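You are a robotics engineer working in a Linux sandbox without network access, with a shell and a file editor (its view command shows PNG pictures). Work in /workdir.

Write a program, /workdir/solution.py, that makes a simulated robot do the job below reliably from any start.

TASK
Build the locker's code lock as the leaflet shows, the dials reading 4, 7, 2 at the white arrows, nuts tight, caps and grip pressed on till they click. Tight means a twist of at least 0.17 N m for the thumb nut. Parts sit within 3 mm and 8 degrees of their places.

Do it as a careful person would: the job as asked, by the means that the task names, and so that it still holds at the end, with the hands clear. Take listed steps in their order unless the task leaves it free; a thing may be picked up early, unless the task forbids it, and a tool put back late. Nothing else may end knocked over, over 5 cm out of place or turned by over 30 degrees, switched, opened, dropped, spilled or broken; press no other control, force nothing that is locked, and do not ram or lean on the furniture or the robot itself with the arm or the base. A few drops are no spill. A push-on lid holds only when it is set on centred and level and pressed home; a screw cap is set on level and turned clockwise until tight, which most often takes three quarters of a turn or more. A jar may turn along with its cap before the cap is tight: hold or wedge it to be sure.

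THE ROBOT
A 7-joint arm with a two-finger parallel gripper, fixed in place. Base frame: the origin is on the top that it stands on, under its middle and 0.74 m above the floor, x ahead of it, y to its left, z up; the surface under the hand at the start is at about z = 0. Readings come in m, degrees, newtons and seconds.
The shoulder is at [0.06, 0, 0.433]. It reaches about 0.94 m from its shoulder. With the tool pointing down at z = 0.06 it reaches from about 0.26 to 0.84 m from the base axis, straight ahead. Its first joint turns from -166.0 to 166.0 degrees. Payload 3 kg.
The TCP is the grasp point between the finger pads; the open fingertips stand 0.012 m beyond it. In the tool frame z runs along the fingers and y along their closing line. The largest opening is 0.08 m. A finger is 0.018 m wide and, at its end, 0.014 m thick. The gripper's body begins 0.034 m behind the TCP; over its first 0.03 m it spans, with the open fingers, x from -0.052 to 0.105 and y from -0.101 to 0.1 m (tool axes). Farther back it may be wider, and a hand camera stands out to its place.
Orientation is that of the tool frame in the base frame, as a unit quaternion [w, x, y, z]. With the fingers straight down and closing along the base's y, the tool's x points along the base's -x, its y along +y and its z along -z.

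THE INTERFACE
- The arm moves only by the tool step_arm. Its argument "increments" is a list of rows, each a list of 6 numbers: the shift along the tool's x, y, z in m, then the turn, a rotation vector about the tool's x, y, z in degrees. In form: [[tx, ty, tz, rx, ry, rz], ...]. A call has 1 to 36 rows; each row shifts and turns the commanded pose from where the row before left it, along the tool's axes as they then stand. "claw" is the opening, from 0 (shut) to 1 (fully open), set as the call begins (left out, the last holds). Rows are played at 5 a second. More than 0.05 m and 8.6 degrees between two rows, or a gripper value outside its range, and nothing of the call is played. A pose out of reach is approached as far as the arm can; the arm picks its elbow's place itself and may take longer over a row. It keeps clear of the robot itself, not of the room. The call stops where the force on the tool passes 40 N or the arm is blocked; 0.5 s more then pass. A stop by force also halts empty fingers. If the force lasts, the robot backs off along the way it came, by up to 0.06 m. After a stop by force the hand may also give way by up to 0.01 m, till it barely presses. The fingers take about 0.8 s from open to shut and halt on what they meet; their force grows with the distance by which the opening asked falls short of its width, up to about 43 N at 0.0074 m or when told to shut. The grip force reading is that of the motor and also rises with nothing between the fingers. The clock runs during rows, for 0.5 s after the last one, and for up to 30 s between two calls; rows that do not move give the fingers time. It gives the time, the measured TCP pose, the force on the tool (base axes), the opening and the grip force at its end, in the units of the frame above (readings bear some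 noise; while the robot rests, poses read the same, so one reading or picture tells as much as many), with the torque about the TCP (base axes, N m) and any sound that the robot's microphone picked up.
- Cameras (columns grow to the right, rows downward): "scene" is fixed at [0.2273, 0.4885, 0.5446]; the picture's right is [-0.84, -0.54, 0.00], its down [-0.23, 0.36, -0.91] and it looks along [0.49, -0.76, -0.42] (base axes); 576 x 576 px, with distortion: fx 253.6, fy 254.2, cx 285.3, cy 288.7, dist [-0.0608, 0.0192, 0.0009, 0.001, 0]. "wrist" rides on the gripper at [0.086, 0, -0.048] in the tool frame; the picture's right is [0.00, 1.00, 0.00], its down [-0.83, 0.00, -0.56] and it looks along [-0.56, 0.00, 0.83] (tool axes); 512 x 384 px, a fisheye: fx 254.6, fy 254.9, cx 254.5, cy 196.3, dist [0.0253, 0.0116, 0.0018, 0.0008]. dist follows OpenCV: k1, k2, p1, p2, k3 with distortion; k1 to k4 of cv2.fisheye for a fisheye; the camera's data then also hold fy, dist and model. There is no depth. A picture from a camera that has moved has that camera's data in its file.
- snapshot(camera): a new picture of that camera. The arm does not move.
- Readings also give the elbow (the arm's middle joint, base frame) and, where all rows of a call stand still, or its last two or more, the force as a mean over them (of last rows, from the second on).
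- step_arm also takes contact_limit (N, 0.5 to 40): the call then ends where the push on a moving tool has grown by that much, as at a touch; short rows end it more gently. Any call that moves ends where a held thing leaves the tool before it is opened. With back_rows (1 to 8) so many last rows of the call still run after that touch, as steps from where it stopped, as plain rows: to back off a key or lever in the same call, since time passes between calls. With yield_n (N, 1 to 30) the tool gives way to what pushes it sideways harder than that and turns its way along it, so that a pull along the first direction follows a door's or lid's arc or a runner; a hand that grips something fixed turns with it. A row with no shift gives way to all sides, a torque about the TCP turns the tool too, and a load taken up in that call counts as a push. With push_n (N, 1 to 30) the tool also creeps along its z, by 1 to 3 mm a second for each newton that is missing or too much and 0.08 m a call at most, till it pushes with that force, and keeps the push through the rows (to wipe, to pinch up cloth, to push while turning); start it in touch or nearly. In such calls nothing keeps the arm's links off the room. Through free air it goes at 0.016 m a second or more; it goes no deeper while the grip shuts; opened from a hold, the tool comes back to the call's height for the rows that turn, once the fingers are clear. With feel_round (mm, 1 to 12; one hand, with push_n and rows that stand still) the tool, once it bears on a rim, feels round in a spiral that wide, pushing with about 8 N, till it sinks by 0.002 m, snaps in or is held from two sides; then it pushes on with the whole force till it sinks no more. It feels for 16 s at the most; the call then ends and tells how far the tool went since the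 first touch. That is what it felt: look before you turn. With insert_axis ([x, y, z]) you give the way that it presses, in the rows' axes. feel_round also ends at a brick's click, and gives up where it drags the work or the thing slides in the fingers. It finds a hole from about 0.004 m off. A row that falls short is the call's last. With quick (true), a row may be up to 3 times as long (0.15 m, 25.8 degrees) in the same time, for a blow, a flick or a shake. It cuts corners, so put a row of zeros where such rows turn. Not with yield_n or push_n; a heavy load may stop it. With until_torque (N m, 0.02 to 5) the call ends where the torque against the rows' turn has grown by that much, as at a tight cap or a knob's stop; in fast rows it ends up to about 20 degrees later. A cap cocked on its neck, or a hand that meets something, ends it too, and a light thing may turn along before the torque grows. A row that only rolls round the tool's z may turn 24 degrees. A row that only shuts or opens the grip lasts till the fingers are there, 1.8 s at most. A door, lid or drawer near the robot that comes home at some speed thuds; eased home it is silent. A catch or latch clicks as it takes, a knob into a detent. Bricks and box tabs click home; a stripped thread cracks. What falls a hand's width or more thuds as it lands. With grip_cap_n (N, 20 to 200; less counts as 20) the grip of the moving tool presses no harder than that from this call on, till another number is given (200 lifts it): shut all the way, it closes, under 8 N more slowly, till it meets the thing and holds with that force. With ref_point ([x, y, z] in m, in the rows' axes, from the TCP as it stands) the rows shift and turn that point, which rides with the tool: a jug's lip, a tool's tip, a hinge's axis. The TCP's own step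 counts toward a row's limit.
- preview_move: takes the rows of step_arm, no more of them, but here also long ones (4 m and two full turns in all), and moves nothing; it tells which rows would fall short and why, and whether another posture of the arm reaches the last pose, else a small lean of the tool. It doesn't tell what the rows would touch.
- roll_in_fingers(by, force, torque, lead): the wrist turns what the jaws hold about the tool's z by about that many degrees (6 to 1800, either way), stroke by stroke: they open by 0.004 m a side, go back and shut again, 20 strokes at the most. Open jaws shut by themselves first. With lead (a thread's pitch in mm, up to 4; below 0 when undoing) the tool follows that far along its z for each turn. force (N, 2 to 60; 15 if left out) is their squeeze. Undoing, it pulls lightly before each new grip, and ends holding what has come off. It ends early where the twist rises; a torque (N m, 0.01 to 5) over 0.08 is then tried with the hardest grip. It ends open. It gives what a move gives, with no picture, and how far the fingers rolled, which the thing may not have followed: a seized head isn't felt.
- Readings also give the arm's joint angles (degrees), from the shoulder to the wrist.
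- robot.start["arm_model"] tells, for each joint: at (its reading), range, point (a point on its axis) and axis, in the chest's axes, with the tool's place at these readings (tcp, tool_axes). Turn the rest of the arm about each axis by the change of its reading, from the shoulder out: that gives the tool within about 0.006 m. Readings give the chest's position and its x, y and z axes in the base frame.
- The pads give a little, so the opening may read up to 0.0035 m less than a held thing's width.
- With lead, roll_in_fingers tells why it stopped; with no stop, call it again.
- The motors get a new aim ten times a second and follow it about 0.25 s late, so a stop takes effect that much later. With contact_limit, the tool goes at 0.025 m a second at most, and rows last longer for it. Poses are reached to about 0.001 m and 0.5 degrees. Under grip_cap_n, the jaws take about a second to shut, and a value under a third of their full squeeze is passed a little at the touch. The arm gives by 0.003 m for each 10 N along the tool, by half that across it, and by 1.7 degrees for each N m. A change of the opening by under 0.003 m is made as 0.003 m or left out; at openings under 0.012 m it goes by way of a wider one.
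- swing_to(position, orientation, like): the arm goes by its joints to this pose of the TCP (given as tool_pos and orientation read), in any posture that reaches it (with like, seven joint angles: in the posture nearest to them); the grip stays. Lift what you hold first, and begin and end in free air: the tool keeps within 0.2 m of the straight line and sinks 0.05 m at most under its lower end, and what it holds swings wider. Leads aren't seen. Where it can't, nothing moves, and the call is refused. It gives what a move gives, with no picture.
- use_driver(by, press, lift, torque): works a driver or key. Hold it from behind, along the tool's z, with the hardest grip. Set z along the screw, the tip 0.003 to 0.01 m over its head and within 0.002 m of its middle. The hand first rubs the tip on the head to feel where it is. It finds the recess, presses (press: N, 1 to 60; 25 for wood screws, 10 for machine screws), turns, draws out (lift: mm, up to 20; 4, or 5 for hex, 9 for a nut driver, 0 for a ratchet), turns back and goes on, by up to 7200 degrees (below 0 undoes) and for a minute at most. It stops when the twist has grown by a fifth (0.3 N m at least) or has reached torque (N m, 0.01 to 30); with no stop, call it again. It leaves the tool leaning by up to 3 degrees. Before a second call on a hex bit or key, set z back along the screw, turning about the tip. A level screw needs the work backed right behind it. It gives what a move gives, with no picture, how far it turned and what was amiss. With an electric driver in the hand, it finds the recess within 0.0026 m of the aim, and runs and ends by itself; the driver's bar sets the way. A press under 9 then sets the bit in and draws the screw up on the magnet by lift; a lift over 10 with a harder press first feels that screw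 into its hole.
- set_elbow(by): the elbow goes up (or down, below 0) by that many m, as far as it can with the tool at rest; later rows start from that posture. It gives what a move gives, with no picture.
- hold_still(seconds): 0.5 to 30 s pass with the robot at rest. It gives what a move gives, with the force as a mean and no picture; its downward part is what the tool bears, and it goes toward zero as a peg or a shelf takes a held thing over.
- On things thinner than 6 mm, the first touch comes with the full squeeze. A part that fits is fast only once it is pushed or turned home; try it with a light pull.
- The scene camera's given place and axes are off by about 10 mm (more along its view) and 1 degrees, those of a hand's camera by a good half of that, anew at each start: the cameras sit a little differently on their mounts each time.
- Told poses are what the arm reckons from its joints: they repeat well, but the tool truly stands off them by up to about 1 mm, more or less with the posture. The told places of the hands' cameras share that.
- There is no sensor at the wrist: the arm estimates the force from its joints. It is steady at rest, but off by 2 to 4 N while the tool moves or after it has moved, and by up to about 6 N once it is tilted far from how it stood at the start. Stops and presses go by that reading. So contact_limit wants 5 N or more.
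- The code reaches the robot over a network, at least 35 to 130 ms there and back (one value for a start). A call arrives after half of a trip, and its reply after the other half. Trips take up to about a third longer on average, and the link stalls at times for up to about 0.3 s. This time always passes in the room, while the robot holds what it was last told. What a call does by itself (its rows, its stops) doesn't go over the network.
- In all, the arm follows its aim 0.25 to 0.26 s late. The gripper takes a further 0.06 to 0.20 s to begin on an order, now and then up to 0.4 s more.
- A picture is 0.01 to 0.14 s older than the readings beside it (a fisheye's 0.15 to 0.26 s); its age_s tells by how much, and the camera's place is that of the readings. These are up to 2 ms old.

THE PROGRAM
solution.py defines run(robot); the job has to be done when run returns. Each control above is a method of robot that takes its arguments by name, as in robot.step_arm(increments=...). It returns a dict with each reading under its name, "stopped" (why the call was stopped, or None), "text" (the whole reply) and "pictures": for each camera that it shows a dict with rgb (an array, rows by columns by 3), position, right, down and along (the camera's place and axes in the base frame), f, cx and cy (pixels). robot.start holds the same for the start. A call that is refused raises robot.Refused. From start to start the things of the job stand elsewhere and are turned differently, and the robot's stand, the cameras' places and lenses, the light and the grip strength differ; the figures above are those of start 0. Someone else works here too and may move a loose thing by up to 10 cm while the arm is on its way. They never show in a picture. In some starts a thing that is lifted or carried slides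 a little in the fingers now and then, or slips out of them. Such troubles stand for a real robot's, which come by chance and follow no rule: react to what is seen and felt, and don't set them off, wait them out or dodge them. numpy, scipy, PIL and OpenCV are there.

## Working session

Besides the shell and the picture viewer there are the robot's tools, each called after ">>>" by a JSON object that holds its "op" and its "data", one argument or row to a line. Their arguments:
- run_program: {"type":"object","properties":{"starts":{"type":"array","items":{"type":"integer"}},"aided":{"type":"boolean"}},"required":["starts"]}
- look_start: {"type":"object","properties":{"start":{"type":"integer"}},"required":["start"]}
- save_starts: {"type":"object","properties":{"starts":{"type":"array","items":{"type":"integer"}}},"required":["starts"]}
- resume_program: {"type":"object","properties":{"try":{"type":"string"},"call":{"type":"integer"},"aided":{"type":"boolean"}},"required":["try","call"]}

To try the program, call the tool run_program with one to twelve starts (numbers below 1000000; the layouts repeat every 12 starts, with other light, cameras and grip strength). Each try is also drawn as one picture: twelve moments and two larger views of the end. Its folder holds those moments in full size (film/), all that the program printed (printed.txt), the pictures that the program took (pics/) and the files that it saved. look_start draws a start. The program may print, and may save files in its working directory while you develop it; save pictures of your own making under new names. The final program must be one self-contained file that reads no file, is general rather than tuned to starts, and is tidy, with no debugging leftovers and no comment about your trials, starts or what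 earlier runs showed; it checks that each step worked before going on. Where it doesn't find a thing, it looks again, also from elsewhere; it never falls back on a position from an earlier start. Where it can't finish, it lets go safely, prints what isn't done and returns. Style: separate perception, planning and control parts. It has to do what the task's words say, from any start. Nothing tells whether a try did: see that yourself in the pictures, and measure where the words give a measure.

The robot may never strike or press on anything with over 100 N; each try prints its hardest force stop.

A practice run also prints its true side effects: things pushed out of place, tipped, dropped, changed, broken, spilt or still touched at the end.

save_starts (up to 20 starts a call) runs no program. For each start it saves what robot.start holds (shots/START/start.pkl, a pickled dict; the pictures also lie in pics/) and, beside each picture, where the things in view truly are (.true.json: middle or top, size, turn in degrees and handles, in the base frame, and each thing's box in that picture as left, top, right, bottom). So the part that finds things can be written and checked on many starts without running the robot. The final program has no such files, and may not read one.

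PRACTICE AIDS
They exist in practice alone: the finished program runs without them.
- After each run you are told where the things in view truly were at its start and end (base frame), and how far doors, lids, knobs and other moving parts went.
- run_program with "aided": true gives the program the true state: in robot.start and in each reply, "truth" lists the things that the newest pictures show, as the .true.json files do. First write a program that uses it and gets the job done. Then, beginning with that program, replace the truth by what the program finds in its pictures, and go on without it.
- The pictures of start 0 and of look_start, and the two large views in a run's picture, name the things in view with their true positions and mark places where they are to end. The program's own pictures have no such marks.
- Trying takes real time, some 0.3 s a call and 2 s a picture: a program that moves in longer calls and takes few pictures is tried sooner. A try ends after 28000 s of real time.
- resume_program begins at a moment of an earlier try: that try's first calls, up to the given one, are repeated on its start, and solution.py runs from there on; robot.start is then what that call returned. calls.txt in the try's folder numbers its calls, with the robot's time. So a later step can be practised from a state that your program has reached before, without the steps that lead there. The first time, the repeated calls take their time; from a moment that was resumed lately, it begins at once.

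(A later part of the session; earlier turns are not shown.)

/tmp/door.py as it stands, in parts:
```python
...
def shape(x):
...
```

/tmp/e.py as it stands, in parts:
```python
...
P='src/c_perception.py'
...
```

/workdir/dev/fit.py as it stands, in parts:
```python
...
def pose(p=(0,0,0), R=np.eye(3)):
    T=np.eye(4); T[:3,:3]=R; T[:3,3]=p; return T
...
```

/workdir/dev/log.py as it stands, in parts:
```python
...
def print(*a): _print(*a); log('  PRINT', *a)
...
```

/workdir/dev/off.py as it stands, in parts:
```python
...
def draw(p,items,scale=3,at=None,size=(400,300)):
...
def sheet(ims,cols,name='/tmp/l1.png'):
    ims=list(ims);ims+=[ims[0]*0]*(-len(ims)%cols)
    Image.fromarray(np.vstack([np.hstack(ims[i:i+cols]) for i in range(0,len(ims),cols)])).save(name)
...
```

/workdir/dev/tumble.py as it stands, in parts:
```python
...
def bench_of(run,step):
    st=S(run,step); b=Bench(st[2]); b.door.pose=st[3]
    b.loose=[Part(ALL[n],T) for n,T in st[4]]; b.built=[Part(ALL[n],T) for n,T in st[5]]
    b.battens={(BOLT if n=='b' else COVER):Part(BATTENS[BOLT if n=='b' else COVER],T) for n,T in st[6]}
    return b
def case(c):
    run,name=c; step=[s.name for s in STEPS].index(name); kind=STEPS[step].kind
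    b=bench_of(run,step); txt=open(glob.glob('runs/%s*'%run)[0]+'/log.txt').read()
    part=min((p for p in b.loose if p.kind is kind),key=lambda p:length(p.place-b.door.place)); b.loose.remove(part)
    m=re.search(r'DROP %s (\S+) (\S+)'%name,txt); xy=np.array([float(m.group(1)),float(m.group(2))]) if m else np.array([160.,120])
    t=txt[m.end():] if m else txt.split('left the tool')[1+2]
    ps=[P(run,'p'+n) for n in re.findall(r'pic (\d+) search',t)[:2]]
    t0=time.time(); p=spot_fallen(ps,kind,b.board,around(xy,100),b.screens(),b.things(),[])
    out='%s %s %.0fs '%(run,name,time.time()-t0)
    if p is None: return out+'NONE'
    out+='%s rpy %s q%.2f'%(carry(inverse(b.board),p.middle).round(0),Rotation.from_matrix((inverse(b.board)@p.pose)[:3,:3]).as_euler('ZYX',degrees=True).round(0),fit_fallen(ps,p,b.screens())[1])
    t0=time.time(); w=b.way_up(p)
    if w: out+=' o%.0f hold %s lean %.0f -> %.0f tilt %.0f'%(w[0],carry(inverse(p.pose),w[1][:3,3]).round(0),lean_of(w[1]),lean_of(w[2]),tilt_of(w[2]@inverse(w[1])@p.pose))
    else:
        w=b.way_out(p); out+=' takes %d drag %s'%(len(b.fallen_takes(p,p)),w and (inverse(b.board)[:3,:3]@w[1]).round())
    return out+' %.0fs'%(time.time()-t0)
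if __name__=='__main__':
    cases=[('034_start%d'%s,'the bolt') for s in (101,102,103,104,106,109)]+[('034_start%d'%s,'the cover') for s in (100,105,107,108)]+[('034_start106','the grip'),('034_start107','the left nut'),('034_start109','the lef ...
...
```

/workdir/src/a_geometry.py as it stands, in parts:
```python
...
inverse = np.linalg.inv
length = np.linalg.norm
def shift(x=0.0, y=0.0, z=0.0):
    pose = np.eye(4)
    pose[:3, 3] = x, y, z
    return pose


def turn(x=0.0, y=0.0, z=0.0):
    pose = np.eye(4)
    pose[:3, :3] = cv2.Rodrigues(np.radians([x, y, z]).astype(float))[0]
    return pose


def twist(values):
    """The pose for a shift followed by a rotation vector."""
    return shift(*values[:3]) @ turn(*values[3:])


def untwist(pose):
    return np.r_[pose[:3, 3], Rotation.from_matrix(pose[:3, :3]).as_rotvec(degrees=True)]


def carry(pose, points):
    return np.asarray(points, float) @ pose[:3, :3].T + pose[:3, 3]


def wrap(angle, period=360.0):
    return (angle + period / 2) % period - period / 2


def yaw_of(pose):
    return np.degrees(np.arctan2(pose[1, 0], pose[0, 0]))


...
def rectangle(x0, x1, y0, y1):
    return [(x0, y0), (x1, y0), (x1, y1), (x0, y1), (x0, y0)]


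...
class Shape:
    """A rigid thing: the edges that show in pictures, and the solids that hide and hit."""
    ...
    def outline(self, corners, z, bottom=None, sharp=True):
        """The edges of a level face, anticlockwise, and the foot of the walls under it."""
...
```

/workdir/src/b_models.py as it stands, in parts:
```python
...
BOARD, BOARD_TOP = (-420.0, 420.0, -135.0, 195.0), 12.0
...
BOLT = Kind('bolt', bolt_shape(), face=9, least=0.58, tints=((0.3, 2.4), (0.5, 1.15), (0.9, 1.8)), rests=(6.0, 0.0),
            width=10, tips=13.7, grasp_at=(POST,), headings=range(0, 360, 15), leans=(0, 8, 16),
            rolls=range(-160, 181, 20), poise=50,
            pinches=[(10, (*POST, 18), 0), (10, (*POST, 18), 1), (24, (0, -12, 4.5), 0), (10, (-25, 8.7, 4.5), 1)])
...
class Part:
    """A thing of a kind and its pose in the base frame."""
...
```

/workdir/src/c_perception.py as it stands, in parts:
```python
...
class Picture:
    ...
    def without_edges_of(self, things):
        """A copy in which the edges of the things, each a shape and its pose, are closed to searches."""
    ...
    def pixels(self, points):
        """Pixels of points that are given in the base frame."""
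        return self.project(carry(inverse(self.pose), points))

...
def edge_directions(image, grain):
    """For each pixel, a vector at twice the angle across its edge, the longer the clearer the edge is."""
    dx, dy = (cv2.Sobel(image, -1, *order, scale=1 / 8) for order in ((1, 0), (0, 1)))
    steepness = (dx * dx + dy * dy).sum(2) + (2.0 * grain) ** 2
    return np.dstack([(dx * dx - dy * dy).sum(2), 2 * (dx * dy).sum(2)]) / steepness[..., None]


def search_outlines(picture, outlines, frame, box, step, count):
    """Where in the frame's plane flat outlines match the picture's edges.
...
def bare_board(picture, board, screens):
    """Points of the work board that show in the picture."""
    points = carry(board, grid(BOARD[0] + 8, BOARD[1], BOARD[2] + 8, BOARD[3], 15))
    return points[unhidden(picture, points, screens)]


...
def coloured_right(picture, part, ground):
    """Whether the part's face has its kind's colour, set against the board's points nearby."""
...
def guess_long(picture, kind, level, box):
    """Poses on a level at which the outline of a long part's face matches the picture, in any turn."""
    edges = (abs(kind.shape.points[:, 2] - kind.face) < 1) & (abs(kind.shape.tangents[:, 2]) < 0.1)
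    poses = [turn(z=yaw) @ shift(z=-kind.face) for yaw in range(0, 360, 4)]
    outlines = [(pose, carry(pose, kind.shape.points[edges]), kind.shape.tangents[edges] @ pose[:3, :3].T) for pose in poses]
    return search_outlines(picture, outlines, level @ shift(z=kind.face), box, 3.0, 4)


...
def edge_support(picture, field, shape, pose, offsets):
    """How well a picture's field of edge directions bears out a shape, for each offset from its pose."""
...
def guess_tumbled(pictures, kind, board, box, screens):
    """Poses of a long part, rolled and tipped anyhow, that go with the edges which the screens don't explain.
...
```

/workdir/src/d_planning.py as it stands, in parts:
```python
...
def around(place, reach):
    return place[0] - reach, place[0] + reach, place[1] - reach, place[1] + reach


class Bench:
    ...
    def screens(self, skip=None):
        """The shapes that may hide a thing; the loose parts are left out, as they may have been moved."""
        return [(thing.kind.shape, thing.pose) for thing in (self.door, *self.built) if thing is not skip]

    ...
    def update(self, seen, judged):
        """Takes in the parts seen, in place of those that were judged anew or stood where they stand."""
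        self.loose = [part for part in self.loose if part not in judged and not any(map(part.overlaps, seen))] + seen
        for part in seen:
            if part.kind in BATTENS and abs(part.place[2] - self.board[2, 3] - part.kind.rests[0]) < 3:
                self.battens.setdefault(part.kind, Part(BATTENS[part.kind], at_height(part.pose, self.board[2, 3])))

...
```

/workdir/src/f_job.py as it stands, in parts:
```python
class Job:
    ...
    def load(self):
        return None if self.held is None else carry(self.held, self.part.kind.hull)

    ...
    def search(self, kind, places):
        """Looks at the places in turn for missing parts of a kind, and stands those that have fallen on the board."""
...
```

```bash
cd /workdir; cat dev/off.py; cat dev/bolttrue.py; diff src_ctx8/c_perception.py src/c_perception.py | grep '^<'
```

```text
import glob,pickle,sys,time,json
from PIL import Image
for f in sorted(glob.glob('/workdir/src/[a-z]_*.py')): exec(compile(open(f).read(),f,'exec'))
M0=shift(86,0,-47.15);M0[:3,:3]=Rotation.from_matrix([[0,-.8268,-.5625],[1,0,0],[0,-.5625,.8268]]).as_matrix()
def wp(data,opening=80,mount=None):
    p=Picture(data,opening);p.tool=p.told@inverse(M0);p.pose=p.tool@(M0 if mount is None else mount);return p
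def L(run,n,mount=None):
    d=pickle.load(open(f'/workdir/runs/{run}/{n}.pkl','rb'));return wp(d['r']['pictures']['wrist'],d['last']['opening']*1000,mount)
def draw(p,items,scale=3,at=None,size=(400,300)):
    if at is not None:
        c=p.pixels(np.array(at,float));M=np.array([[scale,0,size[0]/2-c[0]*scale],[0,scale,size[1]/2-c[1]*scale]])
    else: M=np.array([[scale,0,0],[0,scale,0.]]);size=tuple(int(v*scale) for v in p.image.shape[1::-1])
    im=cv2.warpAffine(p.data['rgb'],M,tuple(size),flags=cv2.INTER_CUBIC)
    for sh,T in items:
        P,_=sh.edges(carry(inverse(T),p.eye));uv=p.pixels(carry(T,P))
        for u in uv@M[:,:2].T+M[:,2]:
            if np.all(np.abs(u)<1e4):cv2.circle(im,(int(u[0]*16),int(u[1]*16)),11,(255,0,255),-1,cv2.LINE_AA,4)
    return im
def sheet(ims,cols,name='/tmp/l1.png'):
    ims=list(ims);ims+=[ims[0]*0]*(-len(ims)%cols)
    Image.fromarray(np.vstack([np.hstack(ims[i:i+cols]) for i in range(0,len(ims),cols)])).save(name)
np.set_printoptions(precision=2,suppress=True,linewidth=160)
def P(run,n):
    d=pickle.load(open(glob.glob(f'/workdir/runs/{run}*')[0]+f'/{n}.pkl','rb'));p=Picture(d['data'],d['opening']);p.tool=d['tool'];p.pose=d['pose'];return p
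def S(run,n):
    return pickle.load(open(glob.glob(f'/workdir/runs/{run}*')[0]+f'/state{n}.pkl','rb'))
LAY=[(BOLT, -315, 120, 6, 0), (COVER, 260, 155, 8, 0), (WHEEL, -190, -40, 0, 50), (WHEEL, -190, 30, 0, -35), (WHEEL, -190, 100, 0, 100),
 (DIAL, 190, 60, 0, 20), (DIAL, 260, 60, 0, -80), (DIAL, 330, 60, 0, 130), (CAP, 190, -15, 0, 0), (CAP, 250, -15, 0, 0), (CAP, 310, -15, 0, 0),
 (NUT, -270, 40, 0, 0), (NUT, -335, 40, 0, 0), (GRIP, -270, -30, 0, 0)]
def C(s,n):
    door,mount,told=pickle.load(open('/workdir/dev/cal18.pkl','rb'))[s]
    p=P(f'018_start{s}',n);p.tool=p.told@inverse(told);p.pose=p.tool@mount;return p,door
exec(open('/workdir/dev/off.py').read())
import re
out={}; ims=[]
for s,tr,yaw in ((101,(314,551,52),-105),(102,(389,-249,54),173),(103,(495,204,44),-6),(104,(587,176,57),-170)):
    run='034_start%d'%s; st=S(run,0)
    t=open('runs/%s/log.txt'%run).read().split('DROP')[1]
    ps=[P(run,'p'+n) for n in re.findall(r'pic (\d+) search',t)[:2]]
    fits=[fit_fallen(ps,Part(BOLT,shift(*tr)@turn(z=yaw)@turn(y=pi)@turn(x=ro)@shift(z=-16.5)),[(DOOR.shape,st[3])]) for ro in range(-180,180,20) for pi in (-12,0,12)]
    fits.sort(key=lambda f:-f[1]); part,q=fits[0]; out[s]=part.pose
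    print(s,[round(f[1],2) for f in fits[:8]],(part.middle-tr).round(1),Rotation.from_matrix(part.pose[:3,:3]).as_euler('ZYX',degrees=True).round(0),[round(fit_fallen([p],part,[(DOOR.shape,st[3])])[1],2) for p in ps],[coloured_right(p,part,bare_board(p,st[2],[(DOOR.shape,st[3])])) for p in ps])
    ims+=[draw(p,[(BOLT.shape,part.pose)],1.7,tr,(400,280)) for p in ps]
pickle.dump(out,open('dev/bolttrue.pkl','wb')); sheet(ims,4)
<         return self.sample(self.pixels(points)), self.shows(points.reshape(-1, 3)).reshape(x.shape)
<     image = cv2.GaussianBlur(image, (0, 0), 0.7)
<     dx, dy = (cv2.Sobel(image, -1, *order, scale=1 / 8) for order in ((1, 0), (0, 1)))
<     norm = valid / ((dx * dx + dy * dy).sum(2) + (2.0 * picture.grain) ** 2)
<     fields = np.float32((dx * dx - dy * dy).sum(2) * norm), np.float32(2 * (dx * dy).sum(2) * norm)
< def guess_long(picture, kind, level, box, attitudes=(np.eye(4),)):
<     poses = [turn(z=yaw) @ shift(z=-kind.face) @ attitude for yaw in range(0, 360, 4) for attitude in attitudes]
<     """Poses on a level in which a part may lie after a fall; a long part's turn is left open."""
<     if kind.long:
<         turns = [turn(y=tilt) for tilt in (0, 12, -12, 24, -24)]
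<     else:
<         turns = [np.eye(4)] + [turn(z=yaw) @ turn(y=tilt) for tilt, step in ((35, 45), (kind.lying, 20))
<                                for yaw in range(0, 360, step)]
<     first, attitudes = pictures[0], fallen_attitudes(kind)
<         return [Part(kind, shift(*part.middle - Part(kind, pose).middle) @ pose) for pose in attitudes if not kind.long]
<     guess = guess_long if kind.long else guess_small
<     fits = ranked([*hints, *(Part(kind, pose) for level in np.arange(-BOARD_TOP, PIN_TOP + 1, 12)
<                              for pose in guess(first, kind, board @ shift(z=level), box, attitudes))], 4)
<     return fits[0][0] if fits and fits[0][1] > 0.6 else None
```

```bash
cd /workdir; cat > dev/tumdbg.py <<'EOF'
exec(open('/workdir/dev/tumble.py').read().split('def case')[0])
TR=pickle.load(open('dev/bolttrue.pkl','rb'))
def setup(s):
    run='034_start%d'%s; b=bench_of(run,0); txt=open('runs/%s/log.txt'%run).read()
    part=min((p for p in b.loose if p.kind is BOLT),key=lambda p:length(p.place-b.door.place)); b.loose.remove(part)
    m=re.search(r'DROP the bolt (\S+) (\S+)',txt); xy=np.array([float(m.group(1)),float(m.group(2))])
    ps=[P(run,'p'+n) for n in re.findall(r'pic (\d+) search',txt[m.end():])[:2]]
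    return b,ps,xy
def err(a,b_):
    e=untwist(inverse(b_)@a); return length(Part(BOLT,a).middle-Part(BOLT,b_).middle),length(e[3:])
if __name__=='__main__':
  ims=[]
  for s in (101,102,103,104):
    b,ps,xy=setup(s); T=TR[s]; box=around(xy,100)
    print(s,'true',carry(inverse(b.board),Part(BOLT,T).middle).round(),'drop',xy,'rpy',Rotation.from_matrix((inverse(b.board)@T)[:3,:3]).as_euler('ZYX',degrees=True).round(0))
    pm=[p.without_edges_of(b.screens()) for p in ps]
    spine = BOLT.hull[abs(BOLT.hull[:, 0]) > 0.9 * BOLT.radius].mean(0)
    for level in (5,35):
        for seed in guess_long(pm[0],BOLT,b.board@shift(z=level),box):
            print('  seed',level,(pm[0].pixels(carry(seed,spine))-pm[0].pixels(carry(T,spine))).round(0),round(wrap(yaw_of(seed)-yaw_of(T),180)))
    fields = [cv2.GaussianBlur(edge_directions(p.image, p.grain) * p.open[..., None], (0, 0), 1.0) for p in pm]
    print('  true support',[edge_support(p,f,BOLT.shape,T,np.zeros((1,3))) for p,f in zip(pm,fields)])
    t0=time.time(); g=guess_tumbled(ps,BOLT,b.board,box,b.screens())
    print('  %.0fs'%(time.time()-t0),[tuple(np.round(err(a,T)).astype(int).tolist()) for a in g[:20]])
    print('  best support',[edge_support(p,f,BOLT.shape,g[0],np.zeros((1,3))) for p,f in zip(pm,fields)])
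    ims+=[draw(p,[(BOLT.shape,g[0])],1.5,Part(BOLT,T).middle,(400,280)) for p in ps]
  sheet(ims,4)
EOF
OMP_NUM_THREADS=1 python3 dev/tumdbg.py
```

```text
101 true [-100.   40.   40.] drop [-93.1   8.7] rpy [-15.  -7. -25.]
  seed 5 [ 16. 151.] 15
  seed 5 [93. 35.] 15
  seed 5 [113.  60.] 15
  seed 5 [104.  49.] 15
  seed 35 [ 17. 152.] 15
  seed 35 [ 11. 148.] 15
  seed 35 [128.  84.] 15
  seed 35 [-31. 158.] 15
  true support [array([0.38]), array([0.44])]
  9s [(114, 75), (119, 75), (113, 75), (122, 167), (133, 172), (138, 172), (111, 79), (134, 127), (135, 127), (98, 95), (106, 77), (105, 115), (108, 77), (132, 154), (108, 77), (122, 163), (115, 169), (123, 163), (134, 172), (116, 134)]
  best support [array([0.3]), array([0.29])]
102 true [-17. -19.  42.] drop [-22.7 -19.6] rpy [-10.  -1. -19.]
  seed 5 [-135.  -64.] 10
  seed 5 [-124.  -37.] 10
  seed 5 [ 73. -35.] 10
  seed 5 [-89.  38.] 10
  seed 35 [-125.  -35.] 10
  seed 35 [-120.  -24.] 10
  seed 35 [-115.  -13.] 10
  seed 35 [-138.  -67.] 10
  true support [array([0.47]), array([0.51])]
  9s [(150, 172), (141, 172), (147, 164), (122, 175), (135, 157), (145, 157), (137, 164), (142, 150), (150, 179), (138, 42), (130, 150), (145, 179), (104, 178), (143, 44), (116, 172), (123, 42), (132, 140), (134, 47), (143, 173), (121, 44)]
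  best support [array([0.31]), array([0.3])]
103 true [-60.  58.  31.] drop [-70.6  33.2] rpy [  -3.    0. -117.]
  seed 5 [-91. -12.] 3
  seed 5 [-118.   -3.] 3
  seed 5 [-83. -13.] 3
  seed 5 [-111.   -5.] 3
  seed 35 [-80. -14.] 3
  seed 35 [-115.  -87.] 3
  seed 35 [-114.  -86.] 3
  seed 35 [-85. -14.] 3
  true support [array([0.44]), array([0.51])]
  8s [(96, 5), (98, 9), (98, 5), (121, 177), (109, 178), (96, 9), (97, 10), (112, 178), (98, 10), (106, 171), (121, 177), (113, 171), (113, 171), (107, 171), (113, 179), (101, 16), (96, 17), (113, 179), (101, 16), (104, 178)]
  best support [array([0.26]), array([0.45])]
104 true [-29. -20.  45.] drop [-38.6 -27.6] rpy [  7.   7. -13.]
  seed 5 [103.  68.] -7
  seed 5 [114.  12.] -7
  seed 5 [109.  40.] -7
  seed 5 [99. 87.] -7
  seed 35 [46. 50.] -7
  seed 35 [48. 24.] -7
  seed 35 [100.  85.] -7
  seed 35 [112.  25.] -7
  true support [array([0.48]), array([0.43])]
  9s [(148, 149), (147, 170), (159, 149), (148, 168), (148, 168), (141, 163), (121, 170), (133, 48), (134, 177), (124, 149), (126, 156), (124, 156), (151, 48), (142, 175), (144, 177), (140, 171), (134, 175), (117, 163), (133, 58), (142, 48)]
  best support [array([0.37]), array([0.14])]
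```

View /tmp/l1.png

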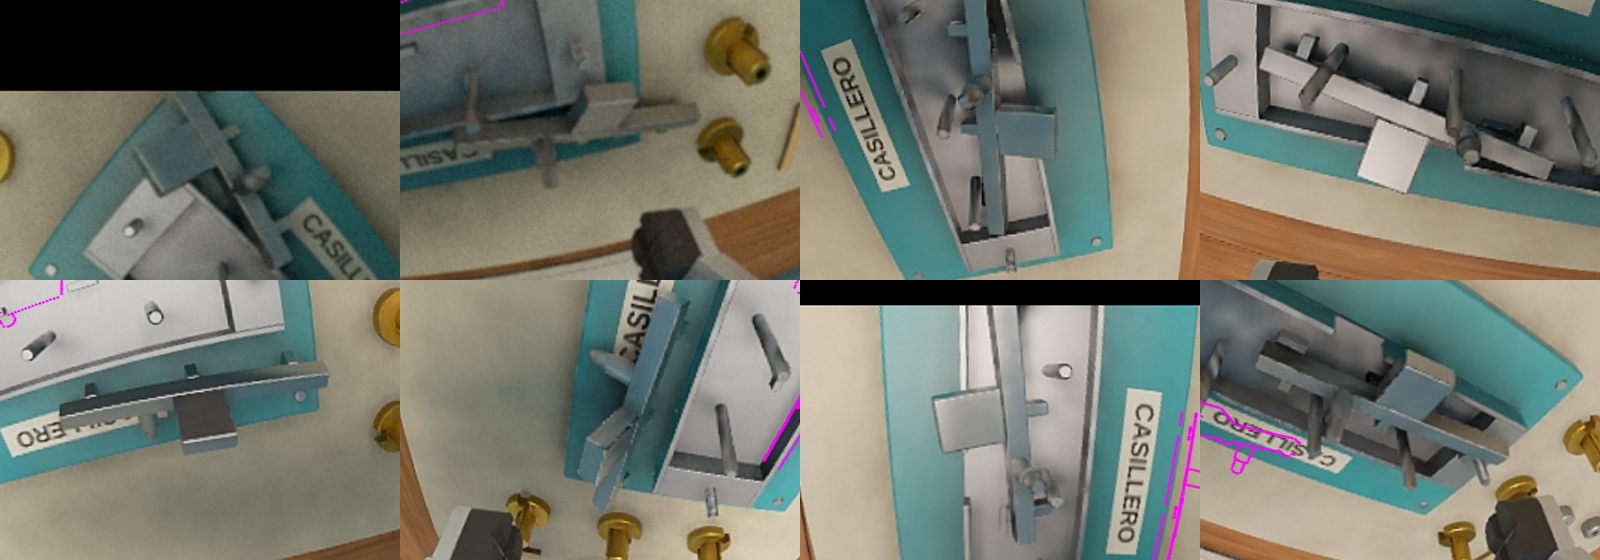

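```bash
cd /workdir; cat > dev/tumdbg2.py <<'EOF'
exec(open('/workdir/dev/tumdbg.py').read().split("if __name__")[0])
def gl(picture, kind, level, box, count):
    edges = (abs(kind.shape.points[:, 2] - kind.face) < 1) & (abs(kind.shape.tangents[:, 2]) < 0.1)
    poses = [turn(z=yaw) @ shift(z=-kind.face) for yaw in range(0, 360, 4)]
    outlines = [(pose, carry(pose, kind.shape.points[edges]), kind.shape.tangents[edges] @ pose[:3, :3].T) for pose in poses]
    return search_outlines(picture, outlines, level @ shift(z=kind.face), box, 3.0, count)
spine = BOLT.hull[abs(BOLT.hull[:, 0]) > 0.9 * BOLT.radius].mean(0)
ims=[]
for s in (101,102,103,104):
    b,ps,xy=setup(s); T=TR[s]; box=around(xy,100)
    pm=[p.without_edges_of(b.screens()) for p in ps]
    for k,p in enumerate(pm):
      ground=bare_board(p,b.board,b.screens())
      for level in (25,):
        t0=time.time(); seeds=gl(p,BOLT,b.board@shift(z=level),box,100)
        col=[coloured_right(p,Part(BOLT,x),ground) for x in seeds]
        good=[]
        for i,x in enumerate(seeds):
            d=p.pixels(carry(x,spine))-p.pixels(carry(T,spine))
            if length(d)<22 and abs(wrap(yaw_of(x)-yaw_of(T),180))<12: good.append((i,sum(col[:i]),col[i],d.round().tolist(),round(wrap(yaw_of(x)-yaw_of(T),360))))
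        print(s,k,level,len(seeds),'%.1fs'%(time.time()-t0),good[:3])
      f=edge_directions(p.image,p.grain)*p.open[...,None]
      ims.append(np.dstack([np.uint8(np.clip(length(f,axis=2)*255,0,255))]*3)[:,56:456])
sheet(ims,4)
EOF
OMP_NUM_THREADS=1 python3 dev/tumdbg2.py
```

```text
101 0 25 100 0.5s [(91, 85, True, [13.0, -7.0], -1)]
101 1 25 100 0.4s [(44, 43, True, [10.0, -2.0], 7), (96, 92, True, [-5.0, 12.0], -173)]
102 0 25 100 0.4s [(28, 23, True, [1.0, 2.0], 6)]
102 1 25 100 0.4s [(95, 53, True, [5.0, 7.0], -6)]
103 0 25 100 0.4s [(5, 5, True, [1.0, -12.0], 179), (20, 20, True, [-1.0, -17.0], 3), (23, 23, True, [-17.0, -12.0], -177)]
103 1 25 100 0.4s [(52, 52, True, [16.0, 6.0], -177), (64, 64, True, [18.0, 0.0], 3), (78, 78, True, [8.0, -14.0], 175)]
104 0 25 100 0.5s []
104 1 25 100 0.4s [(69, 59, True, [5.0, -11.0], -7)]
```

View /tmp/l1.png

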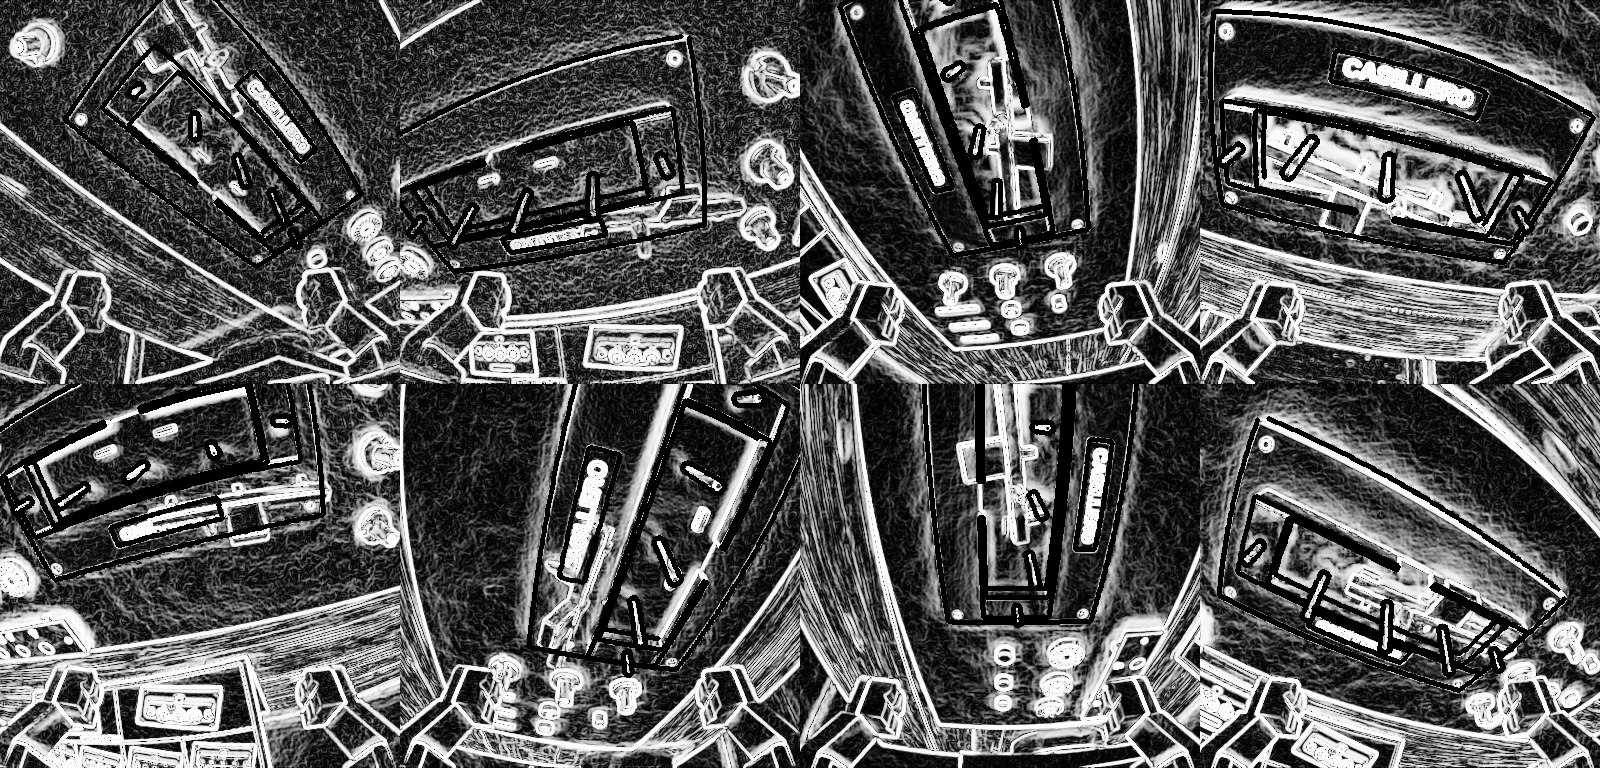

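```bash
cd /workdir; cat > dev/tumdbg3.py <<'EOF'
exec(open('/workdir/dev/tumdbg.py').read().split("if __name__")[0])
def field_of(p,sat,mode):
    dx, dy = (cv2.Sobel(p.image, -1, *order, scale=1 / 8) for order in ((1, 0), (0, 1)))
    f=np.dstack([(dx * dx - dy * dy).sum(2), 2 * (dx * dy).sum(2)])
    m=np.sqrt((dx * dx + dy * dy).sum(2))
    if mode==0: w=m*m/(m*m+(sat*p.grain)**2)
    else:
        r=np.maximum(m-cv2.GaussianBlur(m,(0,0),mode),0); w=r*r/(r*r+(sat*p.grain)**2)
    return np.float32(f/(m*m+1e-6)[...,None]*(w*p.open)[...,None])
def sup(p,f,pose,offsets,stride=2):
    points, tangents = (v[::stride] for v in BOLT.shape.edges(carry(inverse(pose), p.eye)))
    along = p.pixels(carry(pose, points + 0.1 * tangents)) - p.pixels(carry(pose, points))
    doubled = 2 * np.arctan2(along[:, 0], -along[:, 1])
    pixels = np.float32(p.pixels(carry(pose, points) + offsets[:, None]))
    seen = cv2.remap(f, pixels[..., 0], pixels[..., 1], cv2.INTER_LINEAR)
    return (seen * np.c_[np.cos(doubled), np.sin(doubled)]).sum(2).mean(1)
rng=np.random.default_rng(0)
cases=[]
for s in (101,102,103,104):
    b,ps,xy=setup(s); cases.append((s,b,[p.without_edges_of(b.screens()) for p in ps],xy)); print([round(p.grain,1) for p in ps])
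for sat,mode,blur in ((2,0,1),(4,0,1),(1,1.5,1),(.5,1.5,1),(.5,1.5,2),(1,3,1),(.5,3,1.5),(.3,1,1.5)):
    out=[]
    for s,b,pm,xy in cases:
        T=TR[s]; fs=[cv2.GaussianBlur(field_of(p,sat,mode),(0,0),blur) for p in pm]
        true=sum(sup(p,f,T,np.zeros((1,3)))[0] for p,f in zip(pm,fs))
        near=np.median([sum(sup(p,f,T@twist(np.r_[rng.uniform(-1.5,1.5,3),rng.uniform(-10,10),rng.uniform(-2,2,2)]),np.zeros((1,3)))[0] for p,f in zip(pm,fs)) for _ in range(30)])
        best=[]
        for yaw in (0,180):
          for roll in (0,60,-60,180):
            pose=b.board@shift(*xy,0)@turn(z=yaw)@turn(x=roll)
            off=np.c_[rng.uniform(-100,100,(4000,2)),rng.uniform(5,45,4000)]
            best.append(sum(sup(p,f,pose,off,4) for p,f in zip(pm,fs)))
        best=np.concatenate(best)
        out.append('%.2f near %.2f max %.2f n>%d'%(true,near,best.max(),(best>near).sum()))
    print(sat,mode,blur,out)
EOF
OMP_NUM_THREADS=1 python3 dev/tumdbg3.py
```

```text
[2.1, 2.0]
[1.7, 1.1]
[1.3, 1.7]
[1.5, 1.2]
2 0 1 ['0.85 near 0.61 max 0.51 n>0', '0.99 near 0.67 max 0.85 n>19', '0.96 near 0.63 max 0.58 n>0', '0.91 near 0.66 max 0.69 n>1']
4 0 1 ['0.67 near 0.48 max 0.47 n>0', '0.90 near 0.62 max 0.71 n>6', '0.81 near 0.52 max 0.54 n>1', '0.83 near 0.59 max 0.50 n>0']
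1 1.5 1 ['0.52 near 0.32 max 0.38 n>1', '0.66 near 0.39 max 0.48 n>9', '0.58 near 0.32 max 0.31 n>0', '0.62 near 0.40 max 0.31 n>0']
0.5 1.5 1 ['0.63 near 0.40 max 0.41 n>1', '0.70 near 0.40 max 0.56 n>30', '0.67 near 0.36 max 0.34 n>0', '0.67 near 0.43 max 0.35 n>0']
0.5 1.5 2 ['0.40 near 0.31 max 0.29 n>0', '0.46 near 0.35 max 0.41 n>5', '0.42 near 0.31 max 0.24 n>0', '0.45 near 0.36 max 0.26 n>0']
1 3 1 ['0.60 near 0.38 max 0.47 n>1', '0.73 near 0.45 max 0.52 n>6', '0.65 near 0.37 max 0.33 n>0', '0.69 near 0.45 max 0.40 n>0']
0.5 3 1.5 ['0.55 near 0.39 max 0.33 n>0', '0.62 near 0.42 max 0.52 n>6', '0.57 near 0.36 max 0.27 n>0', '0.59 near 0.43 max 0.35 n>0']
0.3 1 1.5 ['0.50 near 0.34 max 0.25 n>0', '0.55 near 0.39 max 0.48 n>19', '0.52 near 0.34 max 0.28 n>0', '0.53 near 0.37 max 0.30 n>0']
```

```bash
cd /workdir; cat > dev/tumdbg4.py <<'EOF'
exec(open('/workdir/dev/tumdbg.py').read().split("if __name__")[0])
CFG={}
def edge_directions(image, grain):
    sat,mode=CFG['sat'],CFG['mode']
    dx, dy = (cv2.Sobel(image, -1, *order, scale=1 / 8) for order in ((1, 0), (0, 1)))
    f=np.dstack([(dx * dx - dy * dy).sum(2), 2 * (dx * dy).sum(2)])
    m=np.sqrt((dx * dx + dy * dy).sum(2))
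    r=m if mode==0 else np.maximum(m-cv2.GaussianBlur(m,(0,0),mode),0)
    w=r*r/(r*r+(sat*grain)**2)
    return cv2.GaussianBlur(np.float32(f/(m*m+1e-6)[...,None]*w[...,None]),(0,0),CFG['blur'])
_peaks=peaks
def peaks(scores,count,spacing,least): return _peaks(scores,count,spacing,0.02)
def gl(picture, kind, level, box, count, step):
    edges = (abs(kind.shape.points[:, 2] - kind.face) < 1) & (abs(kind.shape.tangents[:, 2]) < 0.1)
    poses = [turn(z=yaw) @ shift(z=-kind.face) for yaw in range(0, 360, 3)]
    outlines = [(pose, carry(pose, kind.shape.points[edges]), kind.shape.tangents[edges] @ pose[:3, :3].T) for pose in poses]
    return search_outlines(picture, outlines, level @ shift(z=kind.face), box, step, count)
spine = BOLT.hull[abs(BOLT.hull[:, 0]) > 0.9 * BOLT.radius].mean(0)
cases=[]
for s in (101,102,103,104):
    b,ps,xy=setup(s); cases.append((s,b,[p.without_edges_of(b.screens()+[(Shape(3).outline(rectangle(*BOARD),0,-12),b.board)]) for p in ps],xy))
for sat,mode,blur,step in ((2,0,.3,3),(6,0,.3,3),(6,0,.3,1.5),(1,2,.7,1.5),(2,2,.7,1.5),(2,3,.7,1.5),(2,2,.3,2)):
  CFG.update(sat=sat,mode=mode,blur=blur); out=[]; t0=time.time()
  for s,b,pm,xy in cases:
    T=TR[s]; box=around(xy,100)
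    for k,p in enumerate(pm):
        seeds=gl(p,BOLT,b.board@shift(z=25),box,100,step)
        good=[]
        for i,x in enumerate(seeds):
            d=p.pixels(carry(x,spine))-p.pixels(carry(T,spine))
            if length(d)<22 and abs(wrap(yaw_of(x)-yaw_of(T),180))<12: good.append(i)
        out.append(good[:2])
  print(sat,mode,blur,step,out,'%.0fs'%(time.time()-t0))
EOF
OMP_NUM_THREADS=1 python3 dev/tumdbg4.py
```

```text
2 0 0.3 3 [[81], [51, 93], [17], [71], [4, 21], [60, 64], [], [68]] 3s
6 0 0.3 3 [[59, 92], [21, 34], [1, 63], [26, 56], [3, 15], [38, 46], [62, 93], [39, 78]] 3s
6 0 0.3 1.5 [[3, 12], [15, 18], [0, 1], [0, 8], [0, 7], [13, 23], [0, 2], [18, 20]] 6s
1 2 0.7 1.5 [[1, 6], [1, 13], [0, 1], [0, 5], [0, 4], [2, 5], [0, 2], [12, 34]] 6s
2 2 0.7 1.5 [[0, 1], [2, 9], [0, 1], [0, 2], [0, 8], [7, 9], [0, 1], [0, 26]] 6s
2 3 0.7 1.5 [[0, 2], [7, 20], [0, 1], [0, 2], [0, 4], [9, 11], [0, 1], [20, 22]] 6s
2 2 0.3 2 [[0, 2], [1, 3], [0, 1], [0, 19], [0, 8], [6, 20], [0, 1], [1, 24]] 4s
```

```bash
cd /workdir; cat dev/surv.py; cat dev/fallen.py; cat dev/upplan.py; cat dev/log.py; ls runs | tail -40; du -sh runs
```

```text
exec(open('/workdir/dev/off.py').read())
import re
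print({k.name:len(k.swatch) for k in KINDS})
for d in sorted(glob.glob('/workdir/runs/%s*'%sys.argv[1])):
    run=d.split('/')[-1]; txt=open(d+'/log.txt').read().split('STEP 0')[0]
    _,corr,board,door,*_=S(run,0); b=Bench(board); t=time.time(); out=[]
    for n in re.findall(r'pic (\d+) survey',txt):
        p=P(run,'p'+n); f=spot_parts(p,board,np.array(BOARD)+(-20,20,-20,20),b.screens()); ghosts=[]; good=''
        for q in f:
            x,y,z=carry(inverse(board),q.place)
            m=[k for k,X,Y,Z,a in LAY if k is q.kind and np.hypot(X-x,Y-y)<5]
            if m: good+=q.kind.name[0]
            else: ghosts.append('%s(%.0f %.0f %.0f)'%(q.kind.name,x,y,z))
        miss=[k.name+'%d'%X for k,X,Y,Z,a in LAY if in_view(p,Part(k,board@shift(X,Y,Z)),b.screens()) and not any(q.kind is k and length(q.place-carry(board,(X,Y,Z)))<8 for q in f)]
        out.append('%s:%d%s%s'%(n,len(good),' GHOST%s'%ghosts if ghosts else '',' MISS%s'%miss if miss else ''))
    print(run,'%.0fs'%(time.time()-t),' '.join(out))
exec(open('/workdir/dev/off.py').read())
mounts,corr,board,door,loose,built,battens=S('031',0)
ALL={k.name:k for k in (*KINDS,DOOR)}
fallen=[(WHEEL,(3,4),(605,188,43)),(WHEEL,(7,8),(557,290,24)),(WHEEL,(11,12),(523,130,46)),(DIAL,(15,16),(439,-3,32)),(DIAL,(34,36),(548,-5,18)),(NUT,(21,22),(495,258,19)),(GRIP,(29,30),(687,389,20))]
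others=[Part(DOOR,door)]+[Part(ALL[n],T) for n,T in loose]
screens=[(DOOR.shape,door)]
ims=[]
_ff=fit_fallen;Q=[]
def fit_fallen(*a):
    r=_ff(*a);Q.append(r);return r
for kind,ns,true in fallen:
    ps=[P('031','p%d'%n) for n in ns]; c=carry(inverse(board),true);Q.clear()
    t=time.time(); r=spot_fallen(ps,kind,board,around(c+(30,-20,0),90),screens,others,[])
    Q.sort(key=lambda f:-f[1]); far=[f for f in Q if length(f[0].middle-true)>20]
    print(kind.name,'%.1fs'%(time.time()-t),len(Q),' | '.join('%s t%.0f q%.2f'%((p.middle-true).round(0),tilt_of(p.pose),q) for p,q in Q[:2]+far[:2]), '=>',r and ((r.middle-true).round(0),round(tilt_of(r.pose)),upside_down(ps,r)))
    for p in ps: ims.append(draw(p,[(kind.shape,r.pose)] if r else [],3,true,(256,220)))
sheet(ims,6)
exec(open('/workdir/dev/off.py').read())
cal=pickle.load(open('/workdir/dev/cal18.pkl','rb'))
rng=np.random.default_rng(int(sys.argv[1])); from multiprocessing import Pool
def one(i):
    rng=np.random.default_rng(i)
    door=cal[rng.choice(sorted(cal))][0]; b=Bench(door); t=time.time()
    b.update([Part(k,door@shift(x,y,z)@turn(z=a)) for k,x,y,z,a in LAY],[])
    n=rng.choice([1,2,3,5,6,7,8,9,10,11,12,13,13])
    for step in STEPS[:n+1]:
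        part=min([p for p in b.loose if p.kind is step.kind],key=lambda p:length(p.place-door[:3,3]))
        b.loose.remove(part)
        if step is not STEPS[n]: b.built.append(Part(step.kind,door@step.seat))
    kind=part.kind; home=carry(inverse(door),part.place); solids=[(GROUND,door)]+[(o.kind.shape,o.pose) for o in b.things()]
    tilt=rng.choice([0,kind.lying,kind.lying]+[180]*(kind in (DIAL,CAP,GRIP)))
    for _ in range(200):
        xy=home[:2]+rng.random()*(STEPS[n].seat[:2,3]-home[:2])+rng.normal(0,30,2)
        for z in (0,14,17,37.5):
            p=Part(kind,door@shift(*xy)@grounded(kind,turn(z=rng.uniform(0,360))@turn(y=tilt),z))
            g=np.min([s.distance(carry(inverse(T)@p.pose,np.vstack([kind.hull,kind.core]))) for s,T in solids],0)
            gm=np.min([s.distance(carry(inverse(T),[p.middle*(1,1,0)+(0,0,door[2,3]+z)])) for s,T in solids])
            if g.min()>-0.3 and gm<1: break
        else: continue
        break
    out='%d %s tilt %d at %s r%.0f:'%(i,kind.name,tilt,np.r_[xy,z].round(),distance_out(p.place))
    for r in range(4):
        w=b.way_up(p)
        if w is None: out+=' FAIL'; break
        out+=' o%.0f'%w[0]; w=w[1:]
        pose=w[1]@inverse(w[0])@p.pose; tl=tilt_of(pose)
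        out+=' [%.0f h%.0f -> %.0f h%.0f r%.0f tilt %.0f drop %.0f]'%(lean_of(w[0])*np.sign(w[0][2,0]),twirl_of(w[0]),lean_of(w[1])*np.sign(w[1][2,0]),twirl_of(w[1]),distance_out(w[1][:3,3]),tl,carry(pose,kind.hull)[:,2].min()-door[2,3])
        if tl<=kind.poise+3: break
        ax=pose[:3,2]; rest=kind.lying if tl<180-kind.poise-1 else 180
        p=Part(kind,grounded(kind,shift(*pose[:3,3])@turn(z=np.degrees(np.arctan2(ax[1],ax[0])))@turn(y=rest),door[2,3]))
    return out+' %.0fs'%(time.time()-t)
with Pool(2) as pool:
    for o in pool.imap(one,range(int(sys.argv[1]),int(sys.argv[2]))): print(o,flush=True)


# ---------------------------------------------------------------- dev hooks
import pickle, os, time, traceback
LOG = open('log.txt', 'w')
def fmt(v): return ' '.join('%.1f' % x for x in np.ravel(v))
_print = print
def log(*a): _print(*a, file=LOG, flush=True)
def print(*a): _print(*a); log('  PRINT', *a)
N = {'pic': 0, 'call': 0, 'time': 0}
_look = Eyes.look
def look(self, tool, opening):
    p = _look(self, tool, opening); N['call'] += 1; N['pic'] += 1
    import sys
    f = sys._getframe(2); name = f.f_code.co_name
    if name in ('look_at', 'hover'): name = f.f_back.f_code.co_name
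    pickle.dump({'data': p.data, 'opening': p.opening, 'tool': p.tool, 'pose': p.pose}, open('p%d.pkl' % N['pic'], 'wb'))
    log('  pic', N['pic'], name, 'c%d' % N['call'], 'J', ' '.join('%.0f' % j for j in N.get('J', ())))
    return p
Eyes.look = look
_note = Arm.note
def note(self, reply):
    _note(self, reply); self.reply = reply; N['call'] += 1; N['time'] = reply['time']; N['J'] = reply['joint angles']
    heard = [l for l in reply['text'].splitlines() if l.startswith('heard')]
    if heard or (self.stopped and 'changed by as much' not in self.stopped): log('    !! t%.0f' % N['time'], self.stopped, heard, 'op %.1f' % self.opening, 'at', fmt(self.pose[:3, 3]))
Arm.note = note
def tl(T): return '%s h%.0f(rel %.0f) lean %.0f' % (fmt(T[:3, 3]), heading_of(T), heading_of(T) - bearing_of(T[:3, 3]), lean_of(T))
_travel = Arm.travel
def travel(self, *goals, **o):
    b = self.pose; jb = self.reply.get('joint angles')
    try: _travel(self, *goals, **o)
    except Setback as e:
        log('    TRAVEL', e, 'from', tl(b), jb, 'to', tl(goals[-1]), 'at', tl(self.pose), self.reply['text'][:600].replace('\n', ' | ')); raise
Arm.travel = travel
_fit_held = fit_held
def fit_held(picture, kind, held):
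    T, q = _fit_held(picture, kind, held); log('    held', fmt(held[:3, 3]), 'change', fmt(untwist(T @ inverse(held))), 'q %.2f' % q); return T, q
_sink = Arm.sink
def sink(self, goal, limit):
    r = _sink(self, goal, limit); log('    sink', limit, 'err', fmt(self.pose[:3, 3] - goal[:3, 3]), 'F', fmt(self.reply['wrist_force']), 'stop' if self.stopped else ''); return r
Arm.sink = sink
_push = Arm.push
def push(self, force, **o):
    b = self.pose; _push(self, force, **o); log('    push', force, o, fmt(self.pose[:3, 3] - b[:3, 3]), 'F', fmt(self.reply['wrist_force']))
Arm.push = push
_refine = refine
def refine(picture, shape, pose, spreads, windows=(4, 3, 2, 1.5, 1.5), screens=(), pivot=None):
    import sys
    T, q = _refine(picture, shape, pose, spreads, windows, screens, pivot)
    name = sys._getframe(1).f_code.co_name
    if name.startswith('see_'):
        pv = pose if pivot is None else pivot
        log('   ', name, fmt(untwist(inverse(pv) @ T @ inverse(pose) @ pv)), 'q %.2f' % q)
    return T, q
_fit_part = fit_part
def fit_part(picture, part, *a, **k):
    import sys
    T, q = _fit_part(picture, part, *a, **k)
    name = sys._getframe(1).f_code.co_name
    if name == '<genexpr>': name = sys._getframe(2).f_code.co_name
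    if name not in ('spot_parts', 'orient', '<listcomp>'): log('    fit', name, fmt(untwist(inverse(part.pose) @ T)), 'q %.2f' % q)
    return T, q
_orient = orient
def orient(picture, part, screens):
    T = _orient(picture, part, screens); log('    orient', T is not None and fmt(untwist(inverse(part.pose) @ T))); return T
_update = Bench.update
def update(self, seen, judged):
    old = list(self.loose); _update(self, seen, judged)
    def d(p): return '%s(%s)' % (p.kind.name, ' '.join('%.0f' % v for v in carry(inverse(self.board), p.place)))
    def diff(A, B): return [d(p) for p in A if not any(o.kind is p.kind and length(o.place - p.place) < 6 for o in B)]
    if diff(old, self.loose) or diff(self.loose, old): log('    gone', diff(old, self.loose), 'new', diff(self.loose, old))
Bench.update = update
ALL = {k.name: k for k in (*KINDS, DOOR)}
def pack(ps): return [(p.kind.name if p.kind.name in ALL else ('b' if p.kind is BATTENS[BOLT] else 'c'), p.pose) for p in ps]
def unpack(ps): return [Part({**ALL, 'b': BATTENS[BOLT], 'c': BATTENS[COVER]}[n], T) for n, T in ps]
_fit = Job.fit
def fit(self, step):
    b = self.bench; i = STEPS.index(step)
    if not os.path.exists('state%d.pkl' % i):
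        pickle.dump((self.eyes.mounts, self.eyes.correction, b.board, b.door.pose, pack(b.loose), pack(b.built), pack(b.battens.values())), open('state%d.pkl' % i, 'wb'))
    log('STEP', i, step.name, 'call~%d t %.1f' % (N['call'], N['time']))
    try: _fit(self, step)
    except Setback as e:
        log('  SETBACK', e); raise
Job.fit = fit
_post = fit_post
def fit_post(picture, bolt, screens):
    T = _post(picture, bolt, screens); log('    post', fmt(untwist(inverse(bolt) @ T))); return T
_roll = Arm.roll
RL = []
def roll(self, angle, pace):
    _roll(self, angle, pace)
    if angle > 0: RL.append('%.1f/%.2f' % (self.opening, self.torque))
    else: log('    rolls', ' '.join(RL), 'at', fmt(self.pose[:3, 3]), 'J', ' '.join('%.0f' % j for j in self.joints)); RL.clear()
Arm.roll = roll
_facing = facing
def facing(wheel, bolt):
    T = _facing(wheel, bolt); log('    facing %.1f' % wrap(yaw_of(T) - yaw_of(wheel))); return T
_trim = Job.trim
def trim(self, step): log('    TRIM'); _trim(self, step)
Job.trim = trim
_aside = Job.set_aside
def set_aside(self, part): log('    ASIDE', part.kind.name); return _aside(self, part)
Job.set_aside = set_aside
_wayup = Bench.way_up
def way_up(self, part):
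    w = _wayup(self, part); log('    WAYUP', part.kind.name, fmt(carry(inverse(self.board), part.middle)), 'tilt %.0f' % tilt_of(part.pose), w and 'o%.0f %s -> %s tilt %.0f' % (w[0], tl(w[1]), tl(w[2]), tilt_of(w[2] @ inverse(w[1]) @ part.pose))); return w
Bench.way_up = way_up
_fallen = spot_fallen
def spot_fallen(pictures, kind, board, *a):
    p = _fallen(pictures, kind, board, *a); log('    FALLEN', kind.name, len(pictures), p and '%s tilt %.0f q %.2f' % (fmt(carry(inverse(board), p.middle)), tilt_of(p.pose), fit_fallen(pictures, p, a[1])[1])); return p
_swing = Arm.swing
def swing(self, goal):
    j = self.joints; _swing(self, goal)
    if abs(j[[2, 4]]).max() > 60 or self.skew > 15 or self.off(goal) > 3: log('    SWING from', fmt(j), 'to', fmt(self.joints), 'off %.1f' % self.off(goal))
Arm.swing = swing
_run = run
def run(robot):
    if os.path.exists('/workdir/dev/resume.txt') and robot.start['time'] > 0:
        f = open('/workdir/dev/resume.txt').read().strip(); i = int(f.split('state')[-1].split('.')[0])
        def find_door(self):
            self.eyes.mounts, self.eyes.correction, board, door, loose, built, battens = pickle.load(open(f, 'rb'))
            b = self.bench = Bench(board); b.door.pose = door; b.loose, b.built, b.battens = unpack(loose), unpack(built), {(BOLT if p.kind is BATTENS[BOLT] else COVER): p for p in unpack(battens)}
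            self.done = STEPS[:i]; self.seated = dict(zip(STEPS, b.built)); self.fast = {s for s in self.done if s.kind.round}
        Job.find_door = find_door
    try: _run(robot)
    except Exception:
        log(traceback.format_exc()); print('CRASH', traceback.format_exc()[-300:])
024_start28
025_start30
026_start28
026_start32
027_start32
028_start40
028_start43
028_start44
028_start45
029_start32
030_start43
030_start44
030_start46
030_start47
030_start48
030_start49
030_start50
030_start51
031_start50
032_start50
033_start52
033_start53
033_start54
033_start55
033_start56
033_start57
033_start58
033_start59
033_start60
033_start61
034_start100
034_start101
034_start102
034_start103
034_start104
034_start105
034_start106
034_start107
034_start108
034_start109
4.1G	runs
```

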